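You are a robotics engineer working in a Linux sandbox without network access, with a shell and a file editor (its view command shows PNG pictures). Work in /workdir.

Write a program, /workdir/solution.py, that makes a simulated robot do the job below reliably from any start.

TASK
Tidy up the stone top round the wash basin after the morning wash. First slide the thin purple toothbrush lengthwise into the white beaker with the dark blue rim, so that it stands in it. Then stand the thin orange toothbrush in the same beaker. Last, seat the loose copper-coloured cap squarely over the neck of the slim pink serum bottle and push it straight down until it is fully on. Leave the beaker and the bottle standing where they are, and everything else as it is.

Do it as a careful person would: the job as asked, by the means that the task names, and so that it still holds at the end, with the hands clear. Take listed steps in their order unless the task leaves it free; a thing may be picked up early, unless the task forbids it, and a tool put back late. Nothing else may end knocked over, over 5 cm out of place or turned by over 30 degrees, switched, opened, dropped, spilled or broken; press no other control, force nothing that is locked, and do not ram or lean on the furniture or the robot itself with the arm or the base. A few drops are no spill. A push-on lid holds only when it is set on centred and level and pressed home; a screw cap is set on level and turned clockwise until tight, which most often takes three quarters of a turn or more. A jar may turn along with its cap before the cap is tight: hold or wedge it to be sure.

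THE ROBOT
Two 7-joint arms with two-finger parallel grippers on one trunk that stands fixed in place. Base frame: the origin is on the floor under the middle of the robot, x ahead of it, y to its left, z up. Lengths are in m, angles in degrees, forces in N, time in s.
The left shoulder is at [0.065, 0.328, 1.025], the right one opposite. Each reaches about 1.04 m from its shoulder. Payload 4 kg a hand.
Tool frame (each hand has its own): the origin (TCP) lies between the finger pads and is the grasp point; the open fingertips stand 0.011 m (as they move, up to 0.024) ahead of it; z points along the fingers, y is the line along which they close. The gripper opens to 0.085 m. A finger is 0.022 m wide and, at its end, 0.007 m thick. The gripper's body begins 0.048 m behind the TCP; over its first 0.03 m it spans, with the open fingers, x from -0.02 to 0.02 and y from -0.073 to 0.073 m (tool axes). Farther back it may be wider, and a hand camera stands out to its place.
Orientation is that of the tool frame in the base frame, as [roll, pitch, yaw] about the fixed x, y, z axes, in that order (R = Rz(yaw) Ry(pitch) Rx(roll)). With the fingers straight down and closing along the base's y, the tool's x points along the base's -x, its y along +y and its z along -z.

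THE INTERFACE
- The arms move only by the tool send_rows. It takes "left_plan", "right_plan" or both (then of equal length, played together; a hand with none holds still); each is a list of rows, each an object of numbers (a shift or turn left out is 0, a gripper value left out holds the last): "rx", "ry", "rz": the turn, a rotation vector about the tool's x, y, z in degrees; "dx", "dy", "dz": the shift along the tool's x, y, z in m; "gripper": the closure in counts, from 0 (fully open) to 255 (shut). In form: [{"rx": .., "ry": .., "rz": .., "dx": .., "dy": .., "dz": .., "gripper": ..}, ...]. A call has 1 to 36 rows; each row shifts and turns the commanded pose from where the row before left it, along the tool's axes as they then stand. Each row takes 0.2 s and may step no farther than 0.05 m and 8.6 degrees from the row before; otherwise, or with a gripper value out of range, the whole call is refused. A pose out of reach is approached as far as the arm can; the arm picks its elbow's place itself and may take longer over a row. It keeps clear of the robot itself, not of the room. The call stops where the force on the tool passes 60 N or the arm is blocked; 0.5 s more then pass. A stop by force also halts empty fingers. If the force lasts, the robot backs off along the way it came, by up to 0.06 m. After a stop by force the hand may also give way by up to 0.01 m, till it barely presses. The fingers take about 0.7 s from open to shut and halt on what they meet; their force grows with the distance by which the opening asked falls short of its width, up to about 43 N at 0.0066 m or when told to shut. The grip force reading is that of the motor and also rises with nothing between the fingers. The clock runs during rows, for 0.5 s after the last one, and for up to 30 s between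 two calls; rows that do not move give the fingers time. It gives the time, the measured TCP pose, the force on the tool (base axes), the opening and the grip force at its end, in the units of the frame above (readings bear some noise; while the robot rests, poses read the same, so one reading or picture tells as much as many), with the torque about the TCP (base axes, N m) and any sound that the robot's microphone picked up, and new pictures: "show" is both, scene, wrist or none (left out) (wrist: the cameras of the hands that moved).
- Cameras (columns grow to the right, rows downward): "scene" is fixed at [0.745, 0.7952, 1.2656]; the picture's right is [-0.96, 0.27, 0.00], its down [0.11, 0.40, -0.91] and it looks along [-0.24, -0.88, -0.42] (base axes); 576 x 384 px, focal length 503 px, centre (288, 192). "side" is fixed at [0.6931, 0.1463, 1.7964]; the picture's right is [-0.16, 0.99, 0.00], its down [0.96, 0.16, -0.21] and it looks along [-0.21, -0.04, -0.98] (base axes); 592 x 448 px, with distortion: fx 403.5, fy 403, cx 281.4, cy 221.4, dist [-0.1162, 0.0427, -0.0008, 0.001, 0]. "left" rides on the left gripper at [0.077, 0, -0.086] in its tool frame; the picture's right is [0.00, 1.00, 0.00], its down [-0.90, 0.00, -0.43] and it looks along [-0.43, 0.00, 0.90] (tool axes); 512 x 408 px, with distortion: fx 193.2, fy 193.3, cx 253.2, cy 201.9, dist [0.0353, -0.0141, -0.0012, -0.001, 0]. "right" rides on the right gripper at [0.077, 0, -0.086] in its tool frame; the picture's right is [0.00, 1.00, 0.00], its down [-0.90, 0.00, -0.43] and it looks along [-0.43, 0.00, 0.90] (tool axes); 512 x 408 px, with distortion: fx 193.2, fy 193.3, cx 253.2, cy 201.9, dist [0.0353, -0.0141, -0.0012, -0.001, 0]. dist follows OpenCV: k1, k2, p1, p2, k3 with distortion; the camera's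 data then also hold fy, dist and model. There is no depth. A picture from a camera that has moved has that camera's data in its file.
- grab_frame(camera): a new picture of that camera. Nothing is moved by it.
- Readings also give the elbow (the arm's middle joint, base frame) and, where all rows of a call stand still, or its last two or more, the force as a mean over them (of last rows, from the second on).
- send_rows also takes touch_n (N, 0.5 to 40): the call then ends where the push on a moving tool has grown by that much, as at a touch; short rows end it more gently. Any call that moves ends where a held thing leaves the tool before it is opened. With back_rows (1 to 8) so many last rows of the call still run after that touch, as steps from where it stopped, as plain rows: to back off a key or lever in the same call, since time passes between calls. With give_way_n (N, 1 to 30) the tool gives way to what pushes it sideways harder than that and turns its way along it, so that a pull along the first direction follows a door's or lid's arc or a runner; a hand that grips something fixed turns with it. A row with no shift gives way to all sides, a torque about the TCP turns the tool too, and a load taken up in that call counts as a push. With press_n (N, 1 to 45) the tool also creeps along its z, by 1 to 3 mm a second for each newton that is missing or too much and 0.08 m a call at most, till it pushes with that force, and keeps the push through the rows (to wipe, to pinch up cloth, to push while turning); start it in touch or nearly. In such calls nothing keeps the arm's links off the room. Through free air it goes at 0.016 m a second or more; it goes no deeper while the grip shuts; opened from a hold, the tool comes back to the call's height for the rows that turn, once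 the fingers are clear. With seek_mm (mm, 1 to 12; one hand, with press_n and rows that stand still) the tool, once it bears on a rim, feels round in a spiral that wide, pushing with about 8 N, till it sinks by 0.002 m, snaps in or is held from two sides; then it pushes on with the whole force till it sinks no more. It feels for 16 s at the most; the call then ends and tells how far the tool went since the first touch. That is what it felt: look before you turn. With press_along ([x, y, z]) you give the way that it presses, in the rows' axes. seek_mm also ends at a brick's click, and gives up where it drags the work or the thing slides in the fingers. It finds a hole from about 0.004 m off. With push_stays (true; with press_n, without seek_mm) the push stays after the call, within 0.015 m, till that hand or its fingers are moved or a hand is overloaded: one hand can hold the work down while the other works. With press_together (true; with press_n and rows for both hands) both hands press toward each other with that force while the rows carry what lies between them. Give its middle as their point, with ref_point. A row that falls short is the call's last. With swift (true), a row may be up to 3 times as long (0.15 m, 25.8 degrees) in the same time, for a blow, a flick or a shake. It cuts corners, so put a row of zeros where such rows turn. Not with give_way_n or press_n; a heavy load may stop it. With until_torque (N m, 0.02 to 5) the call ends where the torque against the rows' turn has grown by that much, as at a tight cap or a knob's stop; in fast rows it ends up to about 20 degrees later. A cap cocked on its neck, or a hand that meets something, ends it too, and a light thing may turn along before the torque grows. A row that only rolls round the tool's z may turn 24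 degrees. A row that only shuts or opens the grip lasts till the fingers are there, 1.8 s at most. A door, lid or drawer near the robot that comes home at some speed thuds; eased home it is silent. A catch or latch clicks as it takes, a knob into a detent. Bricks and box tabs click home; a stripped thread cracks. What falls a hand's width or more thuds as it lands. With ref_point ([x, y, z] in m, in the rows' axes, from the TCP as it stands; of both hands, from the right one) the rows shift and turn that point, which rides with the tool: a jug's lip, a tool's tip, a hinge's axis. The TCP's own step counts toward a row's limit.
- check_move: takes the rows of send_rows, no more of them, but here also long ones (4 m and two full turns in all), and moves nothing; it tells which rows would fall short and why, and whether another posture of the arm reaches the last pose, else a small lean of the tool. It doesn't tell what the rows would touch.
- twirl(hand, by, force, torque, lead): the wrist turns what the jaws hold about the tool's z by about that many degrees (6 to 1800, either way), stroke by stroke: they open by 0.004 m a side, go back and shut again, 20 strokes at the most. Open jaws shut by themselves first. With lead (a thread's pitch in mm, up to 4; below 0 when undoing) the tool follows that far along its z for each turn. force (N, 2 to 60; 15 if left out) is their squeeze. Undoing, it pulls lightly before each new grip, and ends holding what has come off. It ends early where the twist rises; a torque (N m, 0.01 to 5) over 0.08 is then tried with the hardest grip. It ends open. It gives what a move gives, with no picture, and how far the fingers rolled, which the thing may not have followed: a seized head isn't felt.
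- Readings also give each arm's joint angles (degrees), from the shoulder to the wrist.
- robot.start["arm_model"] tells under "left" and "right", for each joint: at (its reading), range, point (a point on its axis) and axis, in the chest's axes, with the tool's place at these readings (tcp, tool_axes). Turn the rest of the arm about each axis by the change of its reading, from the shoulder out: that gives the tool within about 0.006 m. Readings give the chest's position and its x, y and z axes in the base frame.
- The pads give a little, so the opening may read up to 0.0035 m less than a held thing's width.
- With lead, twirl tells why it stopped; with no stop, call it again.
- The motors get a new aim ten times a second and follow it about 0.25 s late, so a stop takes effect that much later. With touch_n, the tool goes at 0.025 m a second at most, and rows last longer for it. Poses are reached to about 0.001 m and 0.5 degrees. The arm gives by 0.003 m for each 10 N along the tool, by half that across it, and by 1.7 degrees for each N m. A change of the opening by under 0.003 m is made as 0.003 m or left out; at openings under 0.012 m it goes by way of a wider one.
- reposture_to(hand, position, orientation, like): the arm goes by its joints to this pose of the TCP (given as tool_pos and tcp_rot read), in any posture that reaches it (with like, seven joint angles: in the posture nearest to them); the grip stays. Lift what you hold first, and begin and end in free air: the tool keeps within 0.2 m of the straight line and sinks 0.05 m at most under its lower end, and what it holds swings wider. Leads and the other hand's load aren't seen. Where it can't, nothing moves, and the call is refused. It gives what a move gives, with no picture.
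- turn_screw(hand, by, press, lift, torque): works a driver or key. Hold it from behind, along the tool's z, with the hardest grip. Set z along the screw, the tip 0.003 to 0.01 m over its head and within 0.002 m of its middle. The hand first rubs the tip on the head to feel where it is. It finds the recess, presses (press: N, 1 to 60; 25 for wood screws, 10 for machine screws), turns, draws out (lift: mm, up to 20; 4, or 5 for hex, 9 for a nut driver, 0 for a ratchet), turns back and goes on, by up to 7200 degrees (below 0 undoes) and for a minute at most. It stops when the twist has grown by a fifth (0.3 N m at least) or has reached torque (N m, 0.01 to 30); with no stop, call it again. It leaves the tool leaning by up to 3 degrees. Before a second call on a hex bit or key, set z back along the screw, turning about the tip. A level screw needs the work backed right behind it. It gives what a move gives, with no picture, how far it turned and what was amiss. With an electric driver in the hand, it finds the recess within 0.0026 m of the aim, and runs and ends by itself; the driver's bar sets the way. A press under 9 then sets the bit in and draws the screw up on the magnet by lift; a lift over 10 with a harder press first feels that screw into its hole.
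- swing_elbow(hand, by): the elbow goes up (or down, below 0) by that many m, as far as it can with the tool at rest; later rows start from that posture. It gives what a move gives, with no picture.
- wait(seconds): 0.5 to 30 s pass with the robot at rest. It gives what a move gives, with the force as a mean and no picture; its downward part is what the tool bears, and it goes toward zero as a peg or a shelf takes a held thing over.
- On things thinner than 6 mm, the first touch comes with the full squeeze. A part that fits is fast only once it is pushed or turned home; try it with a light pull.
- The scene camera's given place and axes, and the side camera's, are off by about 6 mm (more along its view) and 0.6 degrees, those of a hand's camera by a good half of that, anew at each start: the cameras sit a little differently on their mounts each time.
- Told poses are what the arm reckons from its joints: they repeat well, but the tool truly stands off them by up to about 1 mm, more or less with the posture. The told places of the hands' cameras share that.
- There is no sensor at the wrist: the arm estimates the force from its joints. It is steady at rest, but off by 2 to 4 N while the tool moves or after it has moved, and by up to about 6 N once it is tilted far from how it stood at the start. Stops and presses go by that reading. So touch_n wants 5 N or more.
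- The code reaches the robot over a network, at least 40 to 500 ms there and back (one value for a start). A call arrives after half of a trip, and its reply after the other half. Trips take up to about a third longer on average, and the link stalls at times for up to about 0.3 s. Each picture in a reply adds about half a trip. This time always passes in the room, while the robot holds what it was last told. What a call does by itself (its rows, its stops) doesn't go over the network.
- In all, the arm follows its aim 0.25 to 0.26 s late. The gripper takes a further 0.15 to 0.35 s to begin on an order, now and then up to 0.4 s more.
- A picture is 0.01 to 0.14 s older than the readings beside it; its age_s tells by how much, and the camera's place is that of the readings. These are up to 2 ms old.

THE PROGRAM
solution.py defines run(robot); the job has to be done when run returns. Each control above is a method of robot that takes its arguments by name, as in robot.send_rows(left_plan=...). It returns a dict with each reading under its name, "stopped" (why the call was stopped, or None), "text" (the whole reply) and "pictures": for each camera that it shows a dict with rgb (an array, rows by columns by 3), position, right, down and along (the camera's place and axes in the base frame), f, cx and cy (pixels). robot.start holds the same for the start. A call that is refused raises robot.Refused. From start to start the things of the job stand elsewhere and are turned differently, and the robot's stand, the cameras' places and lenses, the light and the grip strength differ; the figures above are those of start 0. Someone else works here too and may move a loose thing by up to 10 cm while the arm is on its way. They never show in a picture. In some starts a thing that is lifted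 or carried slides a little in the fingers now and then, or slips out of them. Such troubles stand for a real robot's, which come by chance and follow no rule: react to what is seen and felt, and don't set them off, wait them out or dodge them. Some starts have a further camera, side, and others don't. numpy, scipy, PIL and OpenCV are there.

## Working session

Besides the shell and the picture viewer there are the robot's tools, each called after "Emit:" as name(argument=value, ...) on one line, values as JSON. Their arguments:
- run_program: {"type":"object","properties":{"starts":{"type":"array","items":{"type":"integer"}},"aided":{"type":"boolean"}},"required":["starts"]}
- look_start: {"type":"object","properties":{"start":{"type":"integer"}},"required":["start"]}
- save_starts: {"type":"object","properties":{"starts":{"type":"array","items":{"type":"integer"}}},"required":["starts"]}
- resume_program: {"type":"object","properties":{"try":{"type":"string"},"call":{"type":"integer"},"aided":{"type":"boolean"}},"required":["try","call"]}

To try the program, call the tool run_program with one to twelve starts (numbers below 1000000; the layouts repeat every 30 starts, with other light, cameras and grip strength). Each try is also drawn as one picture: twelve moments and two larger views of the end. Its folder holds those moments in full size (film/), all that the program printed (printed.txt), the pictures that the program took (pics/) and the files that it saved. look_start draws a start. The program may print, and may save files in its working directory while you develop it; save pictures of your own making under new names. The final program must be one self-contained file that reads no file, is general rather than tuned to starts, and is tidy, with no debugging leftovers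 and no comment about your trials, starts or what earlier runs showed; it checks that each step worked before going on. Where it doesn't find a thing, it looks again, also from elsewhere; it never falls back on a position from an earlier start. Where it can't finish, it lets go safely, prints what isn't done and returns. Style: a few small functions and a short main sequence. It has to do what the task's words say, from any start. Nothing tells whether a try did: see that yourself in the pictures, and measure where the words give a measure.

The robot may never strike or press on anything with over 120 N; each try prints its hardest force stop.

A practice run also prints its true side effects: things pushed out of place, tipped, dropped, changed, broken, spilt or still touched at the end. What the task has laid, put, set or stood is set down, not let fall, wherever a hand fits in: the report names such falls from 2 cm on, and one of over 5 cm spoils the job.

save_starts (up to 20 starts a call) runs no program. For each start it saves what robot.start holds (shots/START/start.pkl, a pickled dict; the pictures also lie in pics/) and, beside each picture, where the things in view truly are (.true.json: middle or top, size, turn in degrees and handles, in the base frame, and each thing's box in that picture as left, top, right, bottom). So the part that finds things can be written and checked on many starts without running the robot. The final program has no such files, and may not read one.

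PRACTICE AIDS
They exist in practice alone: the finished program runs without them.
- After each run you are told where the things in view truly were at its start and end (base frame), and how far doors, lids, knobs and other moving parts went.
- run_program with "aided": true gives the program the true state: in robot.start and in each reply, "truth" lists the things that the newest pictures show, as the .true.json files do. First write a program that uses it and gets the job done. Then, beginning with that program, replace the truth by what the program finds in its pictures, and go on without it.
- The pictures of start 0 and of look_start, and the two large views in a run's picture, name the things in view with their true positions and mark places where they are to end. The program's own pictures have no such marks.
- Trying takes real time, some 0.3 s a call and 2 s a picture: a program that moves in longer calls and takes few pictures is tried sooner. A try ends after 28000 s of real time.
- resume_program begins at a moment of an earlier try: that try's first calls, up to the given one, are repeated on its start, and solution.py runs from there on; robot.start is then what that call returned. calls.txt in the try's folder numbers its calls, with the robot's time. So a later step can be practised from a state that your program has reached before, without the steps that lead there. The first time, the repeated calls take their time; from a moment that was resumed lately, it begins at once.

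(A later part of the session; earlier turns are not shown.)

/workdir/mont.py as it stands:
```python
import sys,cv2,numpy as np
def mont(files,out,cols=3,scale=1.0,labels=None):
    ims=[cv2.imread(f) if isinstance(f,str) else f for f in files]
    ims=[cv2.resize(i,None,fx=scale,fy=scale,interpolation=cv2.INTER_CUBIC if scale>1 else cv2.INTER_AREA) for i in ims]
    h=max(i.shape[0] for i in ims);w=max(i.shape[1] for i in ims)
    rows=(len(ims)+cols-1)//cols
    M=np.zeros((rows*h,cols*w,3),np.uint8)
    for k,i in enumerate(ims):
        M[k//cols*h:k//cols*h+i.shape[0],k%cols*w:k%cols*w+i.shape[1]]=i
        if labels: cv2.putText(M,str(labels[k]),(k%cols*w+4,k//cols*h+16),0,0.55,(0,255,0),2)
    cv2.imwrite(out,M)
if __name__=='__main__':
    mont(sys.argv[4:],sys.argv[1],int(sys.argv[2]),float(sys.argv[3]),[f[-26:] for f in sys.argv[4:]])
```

```bash
cd /workdir && sed -n 420,830p solution.py
```

```text
    """By how much a layer drops, all round the outline of an upright round thing with its top at these places."""
    top = tops[:, None] + radius * WAYS
    below = view.eye[2] - top[..., 2:]
    foot = view.eye + (top - depth * UP - view.eye) * below / (below + depth)
    edge = np.where(((top - foot) * WAYS).sum(-1, keepdims=True) > 0, top, foot)
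    return view.sample(layer, edge - 0.003 * WAYS) - view.sample(layer, edge + 0.003 * WAYS)


def beaker_match(view, feet):
    """A white lip, a dark band just under it, and a white wall under that."""
    tops = feet + BEAKER_HEIGHT * UP
    outer = ((view.eye - tops) @ WAYS.T > BEAKER_RADIUS)[..., None]
    lip = ring(view, "light", tops, 0.045)
    band = ring(view, "light", tops - 0.007 * UP, np.where(outer, 0.0505, 0.0425))
    wall = ring(view, "light", tops - 0.022 * UP, np.where(outer, 0.045, 0.0415))
    edge = outline(view, "light", tops, BEAKER_RADIUS, 0.08)
    bright_lip, dark_band = np.minimum(lip - band, edge), np.minimum(lip, wall) - band
    return (0.8 * np.tanh(4 * bright_lip) + 0.3 * np.tanh(4 * dark_band)).mean(-1)


def bottle_match(view, feet):
    """A pink body, and on top a pink ring round a dark hole."""
    shoulders, tops = feet + SHOULDER_HEIGHT * UP, feet + BOTTLE_HEIGHT * UP
    body = np.tanh(outline(view, "pink", shoulders, BOTTLE_RADIUS, SHOULDER_HEIGHT))
    hole = np.tanh(ring(view, "light", tops, 0.0095) - ring(view, "light", tops, 0.0055))
    return 0.6 * (body + hole * ring(view, "pink", tops, 0.0095)).mean(-1)


def cap_match(view, feet):
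    """A copper disc, black where it mirrors the hand."""
    return np.tanh(outline(view, "copper", feet + CAP_HEIGHT * UP, CAP_RADIUS, 0.02)).mean(-1)


MATCHES = {"beaker": beaker_match, "bottle": bottle_match, "cap": cap_match}


def find_round(name, views, places):
    """The pose of a round thing that stands at one of these places, and how well it shows."""
    if not len(places):
        return None, 0
    match, candidates = MATCHES[name], []
    places = (places[:, None] + Room.CELL / 4 * choices((-1, 1), (-1, 1), [0]).T).reshape(-1, 3)
    rough = np.max([match(view, places) for view in views], 0)
    for _ in range(8):
        spot = places[rough.argmax()]
        rough[norm(places - spot) < 0.015] = -1
        candidates.append([climb(lambda feet: match(view, feet), spot, [0.003, 0.003, 0], reach=4) for view in views])
    foot, quality = max(max(candidates, key=lambda fits: sum(fit[1] ** 3 for fit in fits)), key=lambda fit: fit[1])
    return pose(foot), quality


def side_match(view, caps):
    """How well a picture shows the copper outline of a cap that lies in these poses."""
    eye = apply(np.linalg.inv(caps), [view.eye])
    facing = np.stack([eye[..., 2] < 0, eye[..., 2] > CAP_HEIGHT])
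    tangent = np.degrees(np.arccos(ramp(CAP_RADIUS / norm(eye[..., :2]), 0, 1)))
    flanks = heading(bearing(eye) + tangent * np.repeat([-1, 1], 5))
    mouth, crown = CAP_RADIUS * heading(bearing(eye) + 180 * facing + np.linspace(-55, 55, 5))
    edge = np.concatenate([CAP_RADIUS * flanks + np.outer(np.tile(np.linspace(0.1, 0.9, 5), 2), CAP_HEIGHT * UP),
                           mouth, crown + CAP_HEIGHT * UP], -2)
    blur = np.where(caps[..., 2:3, 3:] < COUNTER, 0.006, 0.003)  # in the white basin its edges look pale
    outward = blur * np.concatenate([flanks, 0 * mouth - UP, 0 * crown + UP], -2)
    inside, outside = (view.sample("copper", apply(caps, edge + s * outward)) for s in (-1, 1))
    return np.tanh(inside - outside).mean(-1)


def mouth_match(view, cap):
    """Above 0 if the cap's end at this pose's origin shows as a dark hole in a rim, below 0 if it shows shut."""
    rim, hole = (view.sample("light", apply(cap, radius * WAYS)) for radius in (0.0185, 0.011))
    facing = cap[:3, 2] @ unit(origin(cap) - view.eye)  # seen straight on, a shut end mirrors the dark hand
    return excess(facing, 0.25) * (facing < 0.95) * (np.tanh(2 * np.percentile(rim - hole, 30)) - 0.2)


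def turned_over(cap):
    return cap @ pose(CAP_HEIGHT * UP, "x", 180)


def find_fallen_cap(views, room, places):
    """The pose of a cap that stands or lies at one of these places, its mouth as before, and how well it shows."""
    def fit(lying):
        def poses(numbers):
            height = room.rest(numbers) + (CAP_RADIUS if lying else CAP_HEIGHT / 2)
            middle = at_height(numbers, height[..., None])
            return pose(middle, "ZY", numbers[..., [2, 2]] * [1, 0] + [0, 90 * lying]) @ pose(-CAP_HEIGHT / 2 * UP)

        def matches(numbers):
            T = poses(numbers)
            tops = [0 if lying else excess(cap_match(view, origin(T)), 0) for view in views]
            return np.stack([np.maximum(top, side_match(view, T)) for view, top in zip(views, tops)], -1)

        starts = (at_height(places, 0)[:, None] + np.outer(range(0, 1 + 150 * lying, 30), UP)).reshape(-1, 3)
        numbers, total = max((climb(lambda numbers: norm(matches(numbers)), start, [0.004, 0.004, 8 * lying])
                              for start in starts[np.argsort(-norm(matches(starts)))[:6]]), key=lambda found: found[1])
        return total, poses(numbers), np.sort(matches(numbers[None])[0])[-2:].min()  # of several views, two must agree

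    axis = room.things.get("cap", pose())[:3, 2]
    ways = (False, True) if len(views) > 1 else [abs(axis[2]) < 0.5]  # one picture does not tell lying from standing
    _, cap, quality = max(map(fit, ways), key=lambda found: found[0])
    return cap if cap[:3, 2] @ axis > -0.5 else turned_over(cap), quality


def brush_match(view, colour, brushes):
    """How well a picture shows a coloured handle and a white head in these poses."""
    distances = np.arange(-0.018, BRUSH_LENGTH, 0.004)
    points = along_brush(brushes, distances)
    sight = points - view.eye
    across = unit(np.cross(brushes[..., None, :3, 0], sight))
    flank = across * (0.008 + 2 * norm(sight) / view.focal[0])[..., None]

    def ridge(layer):
        inside = view.sample(layer, points + 0.002 * across) + view.sample(layer, points - 0.002 * across)
        return (inside - view.sample(layer, points + flank) - view.sample(layer, points - flank)) / 2

    def mean(values, start, end):
        return values[..., (distances > start) & (distances < end)].mean(-1)

    tinted, light = ridge(colour), np.tanh(ridge("light"))
    neck = mean(excess(tinted, 0), HANDLE_LENGTH - 0.02, HANDLE_LENGTH)
    head = mean(light - 2 * excess(tinted, 0), HANDLE_LENGTH, 1)
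    return mean(tinted, 0, HANDLE_LENGTH) - 0.15 * mean(excess(tinted, 0), -1, 0) + 0.6 * head * neck


def lying_poses(numbers, room):
    """Poses of a brush on the stone or in the basin, from its handle's middle (x, y) and its bearing."""
    middle, axis = at_height(numbers, 0), heading(numbers[..., 2])
    ends = middle + np.multiply.outer([-HANDLE_LENGTH / 2, BRUSH_LENGTH - HANDLE_LENGTH / 2], axis)
    heights = HANDLE_RADIUS + np.where(room.rest(middle) < COUNTER, room.floor(ends), COUNTER)
    tail, head = at_height(ends, heights[..., None])
    return brush_pose(tail, head - tail)


def find_lying(colour, views, room, places):
    """The pose in which a brush lies with its handle's middle at one of these places, and how well it shows."""
    seen = 0
    for view in views:
        fine = [view.sample(colour, room.cells + room.CELL / 4 * np.array([x, y, 2])) for x in (-1, 1) for y in (-1, 1)]
        seen = seen + cv2.dilate(np.max(fine, 0), np.ones((2, 2)))
    places = places[lookup(seen, room.index(places)) > 0.2]
    if not len(places):
        return None, 0
    angles = np.arange(0, 180, 6)
    line = places[:, None, None] + heading(angles)[:, None] * np.linspace(-0.07, 0.07, 12)[:, None]
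    aside = 0.028 * heading(angles + 90)[:, None]
    middle, left, right = (lookup(seen, room.index(line + k * aside)) for k in (0, 1, -1))
    scores = np.sqrt(excess(middle, np.maximum(left, right))).sum(-1)
    place, angle = np.unravel_index(scores.argmax(), scores.shape)
    fits = [[climb(lambda numbers: brush_match(view, colour, lying_poses(numbers, room)),
                   [*places[place, :2], angles[angle] + flip], [0.008, 0.008, 4], rounds=4)
             for view in views] for flip in (0, 180)]
    known = room.things[colour][:3, 0] * room.head_lead[colour] / 2 if colour in room.things else UP
    totals = [np.mean([fit[1] for fit in way]) + heading(way[0][0][2]) @ known for way in fits]
    room.head_lead[colour] = min(np.ptp(totals), 0.3)  # the head is where it was, as surely as it was seen there
    numbers, quality = max(fits[np.argmax(totals)], key=lambda fit: fit[1])
    return lying_poses(numbers, room), quality


def find_standing(colour, view, room):
    """Whether a brush stands in the beaker, tail at the wall and leaning on the rim; if so, note its pose."""
    def poses(angles):
        tail = 0.033 * heading(angles[..., 0] + angles[..., 1]) + 0.009 * UP
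        return brush_pose(room.place("beaker") + tail, 0.035 * heading(angles[..., 0]) + BEAKER_HEIGHT * UP - tail)

    def score(angles):  # a brush seen end on would fit into any patch of its colour
        T = poses(angles)
        side_on = norm(np.cross(T[:, :3, 0], unit(along_brush(T, [BRUSH_LENGTH / 2])[:, 0] - view.eye)))
        return brush_match(view, colour, T) * side_on**0.3

    angles, quality = climb(score, [0, 180], [4, 2.5], reach=45, rounds=3)
    if quality > 0.3:
        room.things[colour] = poses(angles)
    return quality > 0.3


def find_turn(colour, view, tool, grip):
    """By how many degrees a held brush has turned between the pads; 0 if it does not show."""
    def score(numbers):
        slide = pose(numbers * [1, 0, 0] + numbers[:, [1]] * UP)
        return brush_match(view, colour, tool @ slide @ np.linalg.inv(turned_grip(grip, numbers[:, 2])))

    numbers, quality = climb(score, np.zeros(3), [0.004, 0.004, 4], reach=7)
    return numbers[2] * (quality > 0.55)


def turned_grip(grip, degrees):
    """The grip after the brush has turned about the line between the pads."""
    pads = (FINGERTIP - HANDLE_RADIUS) * UP
    return grip @ pose(pads, "y", degrees) @ pose(-pads)


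def locate(name, views, room, places):
    """Find a thing at one of these places and note it in the room; tell whether it was found."""
    if name in BRUSHES:
        found, quality = find_lying(name, views, room, places)
    elif name == "cap" and room.cap_handled_at and not room.capped:
        away = norm(places[:, None] - [room.place("bottle"), *room.cap_handled_at]).min(1)
        near = (away < 0.24) | (room.rest(places) < COUNTER)  # only where it can have fallen: dark bottles look like it
        found, quality = find_fallen_cap(views, room, places[near]) if near.any() else (None, 0)
    else:
        level = COUNTER + SHOULDER_HEIGHT * (name == "cap" and room.capped)
        found, quality = find_round(name, views, at_height(places[places[:, 2] > COUNTER - 0.1], level))
    if quality > (0.5 if name in BRUSHES else 0.38):
        room.things[name] = found
        return True
    return False


def has_moved(name, views, room):
    """Whether each of two pictures of a fixed camera shows a round thing well where the other does not."""
    feet = np.array([origin(find_round(name, [view], at_height(room.around(name), COUNTER))[0]) for view in views])
    before, after = (excess(MATCHES[name](view, feet), 0) for view in views)
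    return norm(feet[1] - feet[0]) > 0.035 and min(before[0] - after[0], after[1] - before[1]) > 0.35


# ---------------------------------------------------------------- planning

def brush_grips():
    """Ways to hold a lying brush, as tool poses in its frame, and the cost of each."""
    along, lean, roll, flip = choices(
        (0.05, 0.075, 0.1, 0.122, 0.134), range(-30, 31, 15), range(-20, 21, 10), (0, 180))
    grips = pose(axes="XYZ", angles=np.stack([roll + 180, lean, flip], -1))
    corners = apply(grips, list(product((-0.011, 0.011), (-0.012, 0.012), [FINGERTIP])))
    shift = np.outer(along, [1, 0, 0]) - at_height(grips[:, :3, 2] * (FINGERTIP - HANDLE_RADIUS), 0)
    shift[:, 2] = 0.0005 - HANDLE_RADIUS - corners[..., 2].min(-1)
    cost = (lean / 25) ** 2 + (roll / 11) ** 2 + np.abs(along - 0.11) * 10
    return shifted(grips, shift), cost, along > 0.12


GRIPS, GRIP_COST, GRIP_NEAR_HEAD = brush_grips()
PLAY, CAP_GRIP_HEIGHT = 0.022, 0.043
BRUSH_OPENING, CAP_OPENING = 0.038, 2 * CAP_RADIUS + PLAY


def tried(T, room):
    """Cost of tool poses like those in which a step has failed before."""
    return sum((norm(origin(T - old)) < 0.03) * excess(T[..., :3, 0] @ old[:3, 0], 0) for old in room.failed_poses)


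def table_cost(side, T, opening, room, without=()):
    """Cost of coming straight down to the poses T on the counter."""
    spheres = hand_spheres(opening)
    bulky = spheres[spheres[:, 2] < -0.04]
    centres = apply(T, bulky[:, :3])
    floor = (centres[..., 2] - bulky[:, 3] - room.floor(centres)).min(-1)
    unseen = excess(bulky[:, 3] + 0.02, room.open_distance(centres)).max(-1)
    return (np.maximum(strain(side, T), strain(side, shifted(T, HOVER))) + crowding(floor)
            + crowding(clearance(T, spheres, room.posts(without))) + (unseen / 0.025) ** 2 + tried(T, room))


def lying_cost(side, T, room):
    """Cost of the poses T at a lying brush; the wrist keeps well off walls and what hangs on them."""
    near_wall = excess(0.15, room.open_distance(wrist_place(T)))
    return table_cost(side, T, BRUSH_OPENING, room) + (near_wall / 0.035) ** 2


def standing_poses(room):
    """Ways for a brush to stand in the beaker, leaning a little, and the cost of each."""
    way, aside = choices(range(0, 360, 15), (-0.02, 0, 0.02))
    beaker = room.place("beaker")
    tails = beaker + BEAKER_FLOOR * UP - 0.013 * heading(way) + aside[:, None] * heading(way + 90)
    stands = brush_pose(tails, UP + 0.27 * heading(way))
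    cost = 100 * np.abs(aside) * (not room.standing)
    cost += sum(excess(0.13, norm(beaker + 0.07 * heading(way) - room.place(name))) * 30 for name in ("bottle", "cap"))
    shaft = np.linspace(0, BRUSH_LENGTH, 40)
    for other in room.standing:
        apart = norm(along_brush(stands, shaft)[:, :, None] - along_brush(room.things[other], shaft)).min((1, 2))
        cost += (excess(0.022, apart) / 0.003) ** 2
    return stands, cost


def withdrawn(T):
    """The tool drawn back level from a brush that it has let go."""
    return shifted(T, -0.045 * unit(at_height(T[..., :3, 2], 0) + 1e-9))


def plan_insertion(side, grips, room, earlier=None):
    """For each grip the best pose of the brush in the beaker, and its cost; an earlier choice is changed little."""
    stands, cost = standing_poses(room)
    spins = pose(axes="x", angles=np.arange(0, 360, 15))
    stands, cost = (stands[:, None] @ spins).reshape(-1, 4, 4), np.repeat(cost, len(spins))
    if earlier is not None:
        cost += norm(stands - earlier).sum(-1)
    T = stands @ grips[:, None]
    outward = unit(at_height(room.place("beaker") - shoulder(side), 0))
    face_on = np.abs(T[..., :3, 1] @ unit(room.place("beaker") + 0.2 * UP - room.scene_eye))
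    cost = (cost + np.maximum(strain(side, T), strain(side, shifted(T, 0.15 * stands[:, :3, 0])))
            + 3 * excess(0.8, T[..., :3, 2] @ outward) + 10 * excess(T[..., 2, 2], -0.1) + 5 * excess(0.5, face_on)
            + 4 * excess(np.abs(T[..., 2, 1]), 0.1) + tried(T, room))
    fair = cost < np.minimum(cost.min(1, keepdims=True) + 5, 10)
    cost[~fair] += 10
    passed = np.stack([T[fair], withdrawn(T[fair])])
    cost[fair] += crowding(0.008 + clearance(passed, hand_spheres(BRUSH_OPENING), room.posts()).min(0))
    return stands[cost.argmin(1)], cost.min(1)


def plan_brush(colour, room):
    """Choose hand and grip, and a place to lay the brush first if no hand can take it straight in."""
    plain = GRIP_NEAR_HEAD & (GRIP_COST < 2.6)
    insert = {side: np.full(len(GRIPS), 20.0) for side in SIDES}
    for side in SIDES:
        insert[side][plain] = plan_insertion(side, GRIPS[plain], room)[1]
    pick = {side: GRIP_COST + lying_cost(side, room.things[colour] @ GRIPS, room) for side in SIDES}
    total = {side: pick[side] + insert[side] for side in SIDES}
    options = [(cost.min(), side, GRIPS[cost.argmin()], None) for side, cost in total.items()]
    if min(option[0] for option in options) > 3:
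        options += relay_options(colour, pick, insert, room)
    return cheapest(options)


def relay_options(colour, pick, insert, room):
    """Each hand's best way to lay the brush on free stone, from where it can go straight in."""
    spots, margin = room.free_spots(colour)
    if not len(spots):
        return []
    plain = GRIP_NEAR_HEAD & (GRIP_COST < 0.7)
    onward = np.min([(GRIP_COST[plain] + insert[side][plain] + lying_cost(
        side, spots[:, None] @ GRIPS[plain], room)).min(1) for side in SIDES], 0)
    onward += 2 * norm(origin(spots) - origin(room.things[colour])) + 20 * excess(0.06, margin)
    best = np.argsort(onward)[:60]
    options = []
    for side in SIDES:
        grips = np.argsort(pick[side])[:12]
        cost = pick[side][grips] + onward[best, None] + lying_cost(side, spots[best, None] @ GRIPS[grips], room)
        spot, grip = np.unravel_index(cost.argmin(), cost.shape)
        options.append((cost.min() + 2, side, GRIPS[grips[grip]], spots[best[spot]]))
    return options


def seat_options(side, tilt, room):
    """Costs and tool poses, all round the bottle, that hold the cap on it at this tilt."""
    T = pointing(room.place("bottle") + (SHOULDER_HEIGHT + CAP_GRIP_HEIGHT) * UP, np.arange(0, 360, 10), tilt)
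    reach = np.maximum(strain(side, T), strain(side, shifted(T, 0.05 * UP)))
    apart = clearance(T, hand_spheres(CAP_OPENING), room.posts(without=("bottle", "cap")))
    return list(zip(reach + crowding(apart), T))


def plan_cap(room):
    """Choose the hand and its grip on the cap, whose tilt has to serve at the bottle too."""
    options = []
    for side, tilt in product(SIDES, range(-20, 66, 5)):
        grips = pointing(CAP_GRIP_HEIGHT * UP, np.arange(0, 360, 10), tilt)
        cost = table_cost(side, room.things["cap"] @ grips, CAP_OPENING, room, without=["cap"])
        total = cost.min() + min(seat[0] for seat in seat_options(side, tilt, room)) + ((tilt - 10) / 40) ** 2
        options.append((total, side, grips[cost.argmin()], None))
    upright = room.things["cap"][2, 2] > 0.5 and room.place("cap")[2] > COUNTER - 0.03
    return cheapest(options) if upright and min(option[0] for option in options) < 14 else plan_righting(room)


def resting(cap):
    """These poses of the cap, raised or lowered till it rests on the counter."""
    steep = np.abs(cap[..., 2:3, 2])
    middle = cap[..., 2:3, 3] + cap[..., 2:3, 2] * CAP_HEIGHT / 2
    return shifted(cap, UP * (COUNTER + steep * CAP_HEIGHT / 2 + np.sqrt(excess(1, steep**2)) * CAP_RADIUS - middle))


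def plan_righting(room):
    """Choose hand and grip for a fallen or hemmed-in cap, and a free place to set it down, upright if possible."""
    cap, (spots, margin) = room.things["cap"], room.free_spots("cap")
    to_bottle, to_beaker = (norm(origin(spots) - room.place(name)) for name in ("bottle", "beaker"))
    places = origin(spots[np.argsort(to_bottle + 5 * excess(0.07, margin) + 5 * excess(0.14, to_beaker))[:24]])
    yaw, tilt, slide = choices(range(0, 360, 15), range(-45, 76, 15), (-0.012, 0, 0.012))
    middles = apply(cap, np.outer(CAP_HEIGHT / 2 + slide, UP)) + 0.005 * UP * (abs(cap[2, 2]) < 0.5)
    picks = pointing(middles, bearing(cap[:3, 2]) + yaw, tilt)
    lengthwise = np.abs(picks[:, :3, 1] @ cap[:3, 2])
    way, turn = choices(range(0, 360, 15), (0, 90, -90))
    options = []
    for side in SIDES:
        across, ends = (table_cost(side, picks, width + PLAY, room, ["cap"]) for width in (2 * CAP_RADIUS, CAP_HEIGHT))
        pick = np.minimum(across + 100 * (lengthwise + np.abs(slide)),
                          ends + 1000 * (1 - lengthwise + 10 * np.abs(slide)))
        for k in np.argsort(pick)[:20]:
            grip = np.linalg.inv(cap) @ picks[k]
            spots = resting(pointing(places[:, None], way, tilt[k] + turn) @ np.linalg.inv(grip)).reshape(-1, 4, 4)
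            cost = (table_cost(side, spots @ grip, CAP_OPENING, room, ["cap"]) + 9 * (1 - spots[:, 2, 2])
                    + 3 * spots[:, :3, 2] @ heading(bearing(room.middle)))
            options.append((pick[k] + cost.min(), side, grip, spots[cost.argmin()]))
    return cheapest(options)


def cheapest(options):
    cost, *plan = min(options, key=lambda option: option[0])
    if cost > 16:
        raise Setback("no hand gets there")
    return plan


# ---------------------------------------------------------------- the arms

def rows_through(poses, step):
    """Rows that lead from the first pose along the others, in even steps of at most this length."""
    poses = np.array(poses)
    effort = [max(distance / step, angle / 6, 1e-6) for distance, angle in map(gap, poses, poses[1:])]
    knots = np.r_[0, np.cumsum(effort)]
    marks = np.linspace(0, knots[-1], int(np.ceil(knots[-1])) + 1)
    turns = Slerp(knots, Rotation.from_matrix(poses[:, :3, :3]))(marks).as_matrix()
    T = join(interp1d(knots, origin(poses), axis=0)(marks), turns)
    steps = np.linalg.inv(T[:-1]) @ T[1:]
    numbers = np.c_[origin(steps), Rotation.from_matrix(steps[:, :3, :3]).as_rotvec(degrees=True)]
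    return [dict(zip(("dx", "dy", "dz", "rx", "ry", "rz"), row)) for row in numbers.tolist()]


class Arm:
    """One arm with its gripper and camera."""

    def __init__(self, robot, side, room):
        self.robot, self.side, self.room, self.reply = robot, side, room, robot.start
        self.load, self.taken_at = None, None
        self.mount = find_mount(View(robot.start["pictures"][side]), self.pose)

    def read(self, name):
        return self.reply[f"{self.side}_{name}"]
```

```bash
cd /workdir && sed -n 830,1244p solution.py
```

```text
    @property
    def pose(self):
        return pose(self.read("tool_pos"), "xyz", self.read("tcp_rot"))

    def spheres(self):
        hand = hand_spheres(self.read("opening"))
        return hand if self.load is None else np.r_[hand, self.load]

    def note(self, reply):
        """Take in a reply; tell why the call was stopped, if it was."""
        self.reply = reply
        self.room.snapped |= "snap" in (reply.get("heard") or "")
        if self.load is not None and (self.read("opening") < 0.004 or "left the tool" in (reply["stopped"] or "")):
            self.load = None
            raise Setback("it slipped out of the fingers")
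        return reply["stopped"]

    def send(self, rows, **options):
        for first in range(0, len(rows), 36):
            if self.note(self.robot.send_rows(**{f"{self.side}_plan": rows[first:first + 36]}, **options)):
                return self.reply["stopped"]

    def move(self, *poses, step=0.025, within=0.015):
        """Go along these poses in straight lines."""
        stopped = self.send(rows_through([self.pose, *poses], step) + [{}, {}])
        if stopped or gap(self.pose, poses[-1])[0] > within:
            raise Setback(stopped or "the arm fell short")

    def feel(self, goal, step=0.004):
        """Go slowly till the goal or till something is touched twice in one place; tell how far short that is."""
        for _ in range(4):
            start = self.pose
            if not self.send(rows_through([start, goal], step), touch_n=7) or gap(start, self.pose)[0] < 0.003:
                break
        return gap(self.pose, goal)[0]

    def press(self, force):
        self.send([{}] * 7, press_n=force, press_along=(-self.pose[2, :3]).tolist())

    def way_to(self, goal):
        return route(self.side, self.pose, self.read("joint angles")[6], goal, self.spheres(), self.room.posts())

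    def travel(self, goal):
        """Go to a pose, over the things that stand in the way, and keep the elbow up."""
        wanted, now = posture(self.side, goal)[0], self.read("joint angles")
        if wanted[5] * now[5] < 0 or abs(wanted[4] - now[4]) > 110 or abs(now[2]) > 60 or abs(now[6]) > 165:
            self.reposture(in_plane(self.side, origin(goal), backwards=wanted[5] < 0))
        self.move(*self.way_to(goal))
        if abs(self.read("joint angles")[2]) > 25:
            self.note(self.robot.swing_elbow(hand=self.side, by=0.2))

    def reposture(self, goal):
        """Rise and go to a pose by the joints; a wrist that is rolled aside with a load is first rolled back."""
        rise, (roll, flex) = excess(HIGH, origin(self.pose)[2]), self.read("joint angles")[4:6]
        top = reachable(self.side, shifted(self.pose, rise * UP))
        self.move(shifted(self.pose, min(0.06, rise) * UP), top, within=0.1)
        if self.load is not None and abs(roll) > 30:
            self.move(*self.way_to(in_plane(self.side, origin(self.pose), backwards=flex < 0)), within=0.1)
        try:
            self.note(self.robot.reposture_to(
                hand=self.side, position=origin(goal).tolist(), like=posture(self.side, goal)[0].tolist(),
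                orientation=Rotation.from_matrix(goal[:3, :3]).as_euler("xyz", degrees=True).tolist()))
        except self.robot.Refused:
            pass

    def park(self):
        """Draw the hand back in front of its shoulder, turned a little towards the counter."""
        yaw = 0.4 * bearing(self.room.middle - shoulder(self.side))
        goal = pointing(at_height(shoulder(self.side) + 0.23 * heading(yaw), 1.13), yaw, 0)
        if gap(self.pose, goal)[0] > 0.04:
            self.travel(goal)

    def grip(self, opening):
        self.load = None
        self.send([{"gripper": int(np.clip(255 - opening * 2950, 0, 255))}])
        return self.read("opening")

    def lift(self):
        """Raise the load, on a slant away from the top's edge as far as there is room."""
        shifts = np.multiply.outer(np.linspace(0, 0.06, 5), WAYS).reshape(-1, 3)
        way = shifted(self.pose, np.multiply.outer((0.5, 1), HOVER + shifts))
        edge = self.room.edge_distance(apply(way[-1], self.load[:, :3]).mean(-2))
        cost = crowding(clearance(way, self.spheres(), self.room.posts()).min(0)) + strain(self.side, way[-1])
        self.move(way[-1, (cost + 100 * excess(0.075, edge) + 30 * norm(shifts)).argmin()])

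    def set_down(self, tool):
        """Lay what is held on the counter, with the tool in this pose, and rise clear of it."""
        self.travel(shifted(tool, HOVER))
        self.move(shifted(tool, 0.4 * HOVER))
        self.feel(tool, step=0.003)
        self.grip(self.read("opening") + 0.025)
        self.move(shifted(self.pose, HOVER))

    def look(self):
        view = picture(self.robot, self.side)
        view.eye = apply(self.pose, [self.mount])[0]
        return view

    def look_round(self, target, count=3, askew_to=None):
        """Look at the target past the fingers from one easy pose after another, if need be askew to an axis."""
        yaw, tilt, distance, across = choices(range(-60, 61, 15), range(0, 66, 5), (0.25, 0.3, 0.38), (-0.3, 0.3))
        T = pointing((0, 0, 0), bearing(target - shoulder(self.side)) + yaw, tilt)
        sight = self.mount + distance[:, None] * (np.outer(across, [0, 1, 0]) + [-0.2, 0, 1])
        T = shifted(T, target - apply(T, sight[:, None])[:, 0])
        back = unit(apply(T, [self.mount])[:, 0] - target)
        rolled = excess(np.abs(posture(self.side, T)[0][:, 4]), 45)  # this would swing the elbow out
        cost = (strain(self.side, T) + ((tilt - 15) / 30) ** 2 + (yaw / 40) ** 2 + 10 * distance + rolled / 4
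                + crowding(clearance(T, self.spheres(), self.room.posts() + [TOP_POST]) - 0.02))
        if askew_to is not None:
            ray = np.c_[np.outer(np.linspace(0.04, 0.2, 9), [1, 0, 0]), np.full(9, 0.01)]
            hidden = clearance(brush_pose(target, back), ray, self.room.posts(without=["cap"])) < 0
            cost += 20 * np.abs(np.abs(back @ askew_to) - 0.7) + 8 * hidden - 8
        for _ in range(count):
            goal, way = cheapest(zip(cost, T, back))
            self.travel(goal)
            yield self.look()
            cost += 50 * excess(back @ way, 0.9)


def picture(robot, camera):
    return View(robot.grab_frame(camera=camera)["pictures"][camera])


def take_turn(arms, side):
    """The arm of this side, with the other one out of its way."""
    for arm in arms.values():
        if arm.side != side:
            arm.park()
    return arms[side]


def nearest(arms, point):
    return take_turn(arms, min(SIDES, key=lambda side: norm(point - shoulder(side))))


# ---------------------------------------------------------------- looking and taking

def survey(arms, room, attempt):
    """Look over the whole top and find the things; after a setback from more places, and into the beaker too."""
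    arm, ahead, views = nearest(arms, room.middle), bearing(room.middle), []
    centre = at_height(room.middle - (0.24 - 0.02 * (attempt % 3)) * heading(ahead), HIGH)
    for aside, turn in [(-0.12, -30), (0.12, 30)] * (attempt > 0) + [(-0.15, 0), (0, 0), (0.15, 0)]:
        arm.travel(reachable(arm.side, pointing(centre + aside * heading(ahead + 90), ahead + turn, 35)))
        views.append(arm.look())
    room.views += views
    if not room.map_top():
        raise Setback("the stone top and its basin are not in view")
    for name in ["beaker"] if room.capped else ROUND:
        if not locate(name, views, room, room.top):
            raise Setback(f"the {name} is not in view")
    if room.cap_handled_at and not room.capped:
        inspect_fallen_cap(nearest(arms, room.place("cap")), room, views)
    if attempt:
        inspect_beaker(nearest(arms, room.place("beaker")), room, BRUSHES)
    for colour in BRUSHES:
        if colour not in room.standing and not locate(colour, views, room, room.top):
            raise Setback(f"the {colour} brush is not in view")


def look_again(arm, room, name):
    """Find a thing anew near its last place, in a close picture; tell how far it is from there."""
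    before = room.things[name]
    if not locate(name, [arm.look()], room, room.around(name)):
        return np.inf
    distance, angle = gap(before, room.things[name])
    return max(distance, angle / 700)


def inspect_beaker(arm, room, colours):
    """Find the beaker anew and see which of these brushes stand in it; if one is missed, look from elsewhere."""
    found, seen = False, set()
    for view in arm.look_round(room.place("beaker") + BEAKER_HEIGHT * UP):
        if locate("beaker", [view], room, room.around("beaker")):
            found = True
            seen |= {colour for colour in set(colours) - seen if find_standing(colour, view, room)}
            if seen >= room.standing:
                break
    if not found:
        raise Setback("the beaker is not where it was")
    room.standing, lost = seen, room.standing - seen
    if lost:
        raise Setback(f"the {min(lost)} brush does not stand in the beaker")


def inspect_fallen_cap(arm, room, views):
    """Look aslant at one end of the cap, to see how it lies and where its mouth is."""
    cap = room.things["cap"]
    close = list(arm.look_round(apply(cap, [CAP_HEIGHT / 2 * UP])[0], count=2, askew_to=cap[:3, 2]))
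    if not locate("cap", views + close, room, room.around("cap")):
        raise Setback("the cap is not in view")
    cap = room.things["cap"]
    room.things["cap"] = max(cap, turned_over(cap), key=lambda way: sum(mouth_match(view, way) for view in close))


def reach_for(arm, room, name, grip):
    """Bring the open fingers down round a thing; if it has been moved, rise again and tell so."""
    arm.travel(shifted(room.things[name] @ grip, HOVER))
    moved = look_again(arm, room, name)
    if moved < 0.025:
        tool = room.things[name] @ grip
        slack = 0.012 * (room.place(name)[2] < COUNTER - 0.03)  # the bowl's depth is felt
        arm.move(shifted(tool, 0.5 * HOVER))
        short = arm.feel(shifted(tool, -slack * UP))
        if look_again(arm, room, name) < 0.012 + 4 * slack and short < 0.005 + 2 * slack:
            return True
        arm.move(shifted(arm.pose, HOVER))
        moved = look_again(arm, room, name)
    if moved == np.inf:
        raise Setback(f"{name}: no longer in view")
    return False


def pick_up(arms, room, name):
    """Lift a thing off the counter, following it if it has been moved; give the arm and the plan."""
    for _ in range(4):
        side, grip, spot = plan_brush(name, room) if name in BRUSHES else plan_cap(room)
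        width = 2 * HANDLE_RADIUS if name in BRUSHES else CAP_HEIGHT if abs(grip[2, 1]) > 0.7 else 2 * CAP_RADIUS
        arm, opening = take_turn(arms, side), max(width + PLAY, BRUSH_OPENING)
        arm.grip(opening)
        room.failed_poses.append(room.things[name] @ grip)
        if reach_for(arm, room, name, grip):
            break
    else:
        raise Setback(f"{name}: the hand does not get down to it")
    if abs(arm.grip(0) - width) > 0.005:
        arm.grip(opening)
        raise Setback(f"{name}: the fingers missed it")
    room.failed_poses.pop()
    inside = [[0, 0, CAP_HEIGHT / 2]] if name == "cap" else np.outer(np.linspace(0, BRUSH_LENGTH, 7), [1, 0, 0])
    arm.load = np.c_[apply(np.linalg.inv(grip), inside), np.full(len(inside), width / 2 + 0.013)]
    arm.taken_at = arm.pose
    if name == "cap":
        room.cap_handled_at.append(room.place(name))
    del room.things[name]
    arm.lift()
    return arm, grip, spot


def take(arms, room, name):
    """Get a thing into a grip that serves for the job, if need be after setting it down in a handier pose."""
    for _ in range(4):
        arm, grip, spot = pick_up(arms, room, name)
        if spot is None:
            return arm, grip
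        arm.set_down(spot @ grip)
        room.things[name] = spot
        if name == "cap":
            room.cap_handled_at.append(room.place(name))
            inspect_fallen_cap(arm, room, [])
    raise Setback(f"{name}: no hand gets a grip that serves")


# ---------------------------------------------------------------- the brushes

def line_up(arm, room, colour, grip):
    """Hold the brush over the beaker, in line with its way in, allowing for any turn between the pads."""
    stand = None
    for _ in range(4):
        stands, costs = plan_insertion(arm.side, grip[None], room, stand)
        stand = cheapest([(costs[0], stands[0])])[0]
        arm.travel(shifted(stand @ grip, 0.15 * stand[:3, 0]))
        turn = find_turn(colour, picture(arm.robot, "scene"), arm.pose, grip)
        grip = turned_grip(grip, turn)
        if abs(turn) < 4:
            return stand, grip
    raise Setback("the brush keeps turning in the fingers")


def slide_in(arm, room, colour, grip):
    """Slide the held brush lengthwise into the beaker, till its tail is felt to rest on the floor; give its pose."""
    inspect_beaker(arm, room, room.standing)
    before = picture(arm.robot, "scene")
    stand, grip = line_up(arm, room, colour, grip)
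    tool, axis = stand @ grip, stand[:3, 0]
    room.failed_poses.append(tool)
    arm.move(shifted(tool, 0.135 * axis), step=0.01)
    arm.feel(shifted(tool, 0.025 * axis), step=0.005)
    short = arm.feel(shifted(tool, -0.02 * axis), step=0.002)
    if not 0.003 < short < 0.035 or has_moved("beaker", (before, picture(arm.robot, "scene")), room):
        arm.move(shifted(tool, 0.15 * axis), step=0.01)
        raise Setback("the brush does not come to rest in the beaker")
    room.failed_poses.pop()
    return stand


def stand_brush(arms, room, colour):
    arm, grip = take(arms, room, colour)
    room.things[colour] = slide_in(arm, room, colour, grip)
    arm.grip(BRUSH_OPENING)
    arm.move(withdrawn(arm.pose), step=0.008)
    room.standing.add(colour)
    inspect_beaker(arm, room, room.standing)


# ---------------------------------------------------------------- the cap

def sight_neck(arm, room, tilt):
    """From just short of the bottle, find its neck; give the tool pose that holds the cap fully on it."""
    for _ in range(3):
        seat, bottle = cheapest(seat_options(arm.side, tilt, room))[0], room.place("bottle")
        arm.travel(shifted(seat, 0.05 * UP - (0.06 + 0.0003 * abs(tilt - 20)) * np.cross(UP, seat[:3, 1])))
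        if look_again(arm, room, "bottle") < 0.012:
            return shifted(seat, room.place("bottle") - bottle)
    raise Setback("the bottle is not where it was")


def slip_on(arm, seat):
    """Lower the cap over the neck; where it lands on top, lift it and try a little off, first the way it can slide."""
    clear = (BOTTLE_HEIGHT - SHOULDER_HEIGHT + 0.007) * UP
    hops = product((0, 0.003, -0.003, 0.006, -0.006), (0, 0.003, -0.003))
    for ahead, aside in sorted(hops, key=lambda hop: abs(hop[0]) + 2.5 * abs(hop[1])):
        aim = shifted(seat, ahead * np.cross(UP, seat[:3, 1]) + aside * seat[:3, 1])
        arm.move(shifted(aim, clear), step=0.008)
        short = arm.feel(shifted(aim, -0.01 * UP), step=0.002)
        if 0.002 < short < 0.02:
            return
        arm.move(shifted(aim, clear), step=0.008)
        if short < 0.02:
            break
    raise Setback("the cap does not find the neck")


def push_home(arm, room):
    """Push straight down, harder each time, till the cap snaps on or the fingers slide; then ease off."""
    start = origin(arm.pose)[2]
    for force in (15, 25, 35, 45):
        arm.press(force)
        if room.snapped or origin(arm.pose)[2] < start - 0.008:
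            break
    arm.press(6)


def seat_cap(arms, room):
    arm, grip = take(arms, room, "cap")
    seat = sight_neck(arm, room, tilt=np.degrees(np.arcsin(grip[2, 0])))
    slip_on(arm, seat)
    arm.load, room.capped = None, True
    room.things["cap"] = shifted(room.things["bottle"], SHOULDER_HEIGHT * UP)
    push_home(arm, room)
    arm.grip(CAP_OPENING)
    arm.move(shifted(seat, 0.06 * UP), step=0.01)


def inspect_cap(arm, room):
    """See that the cap sits on the bottle, and where."""
    for view in arm.look_round(room.place("cap") + CAP_HEIGHT * UP):
        if locate("cap", [view], room, room.around("bottle", 0.03)):
            return
    raise Setback("the cap is not on the bottle")


def press_cap(arms, room):
    """Where the grip was too weak for it, push the cap home with the shut fingertips on its top."""
    seat, side = cheapest([(cost + (tilt / 30) ** 2, T, side) for side, tilt in product(SIDES, range(0, 66, 5))
                           for cost, T in seat_options(side, tilt, room)])
    arm = take_turn(arms, side)
    arm.grip(0)
    tip = apply(seat, [[-0.011 * (seat[2, 0] > 0.01), 0, FINGERTIP]])[0]
    tool = shifted(seat, room.place("cap") + CAP_HEIGHT * UP - tip)
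    arm.travel(shifted(tool, 0.02 * UP))
    if arm.feel(shifted(tool, -0.01 * UP), step=0.002) > 0.002:
        push_home(arm, room)
    arm.move(shifted(arm.pose, 0.05 * UP), step=0.01)
    if not room.snapped:
        raise Setback("the cap did not snap on")


# ---------------------------------------------------------------- the job

def let_go(arms):
    """Put back what a hand still holds."""
    for arm in arms.values():
        if arm.load is not None:
            arm.set_down(arm.taken_at)


def tidy_up(arms, room, attempt):
    """Do, in order, whatever is still to be done."""
    let_go(arms)
    survey(arms, room, attempt)
    for colour in BRUSHES:
        if colour not in room.standing:
            stand_brush(arms, room, colour)
    if not room.capped:
        seat_cap(arms, room)
    inspect_cap(nearest(arms, room.place("bottle")), room)
    if not room.snapped:
        press_cap(arms, room)
    inspect_beaker(nearest(arms, room.place("beaker")), room, BRUSHES)


def stand_clear(arms):
    let_go(arms)
    for arm in arms.values():
        arm.park()


def succeeds(robot, step, *arguments):
    try:
        step(*arguments)
        return True
    except (Setback, robot.Refused) as trouble:
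        print(f"Setback: {trouble}")
        return False


def run(robot):
    room = Room(robot.start["pictures"])
    arms = {side: Arm(robot, side, room) for side in SIDES}
    done = any(succeeds(robot, tidy_up, arms, room, attempt) for attempt in range(10))
    clear = any(succeeds(robot, stand_clear, arms) for _ in range(3))
    steps = {f"{colour} brush into the beaker": colour in room.standing for colour in BRUSHES}
    steps.update({"cap onto the bottle": room.snapped, "last check": done, "hands clear": clear})
    print("Done." if all(steps.values()) else "Not done: " + ", ".join(step for step in steps if not steps[step]))
```

```bash
cd /workdir && python3 - <<'E'
import glob,cv2
from mont import mont
ims=[cv2.imread(sorted(glob.glob(f'runs/042_start{s}/film/11_*.png'))[0]) for s in (240,243)]
mont(ims,'tmp/a.png',2,1.4,['240','243'])
E
```

```text
(no output)
```

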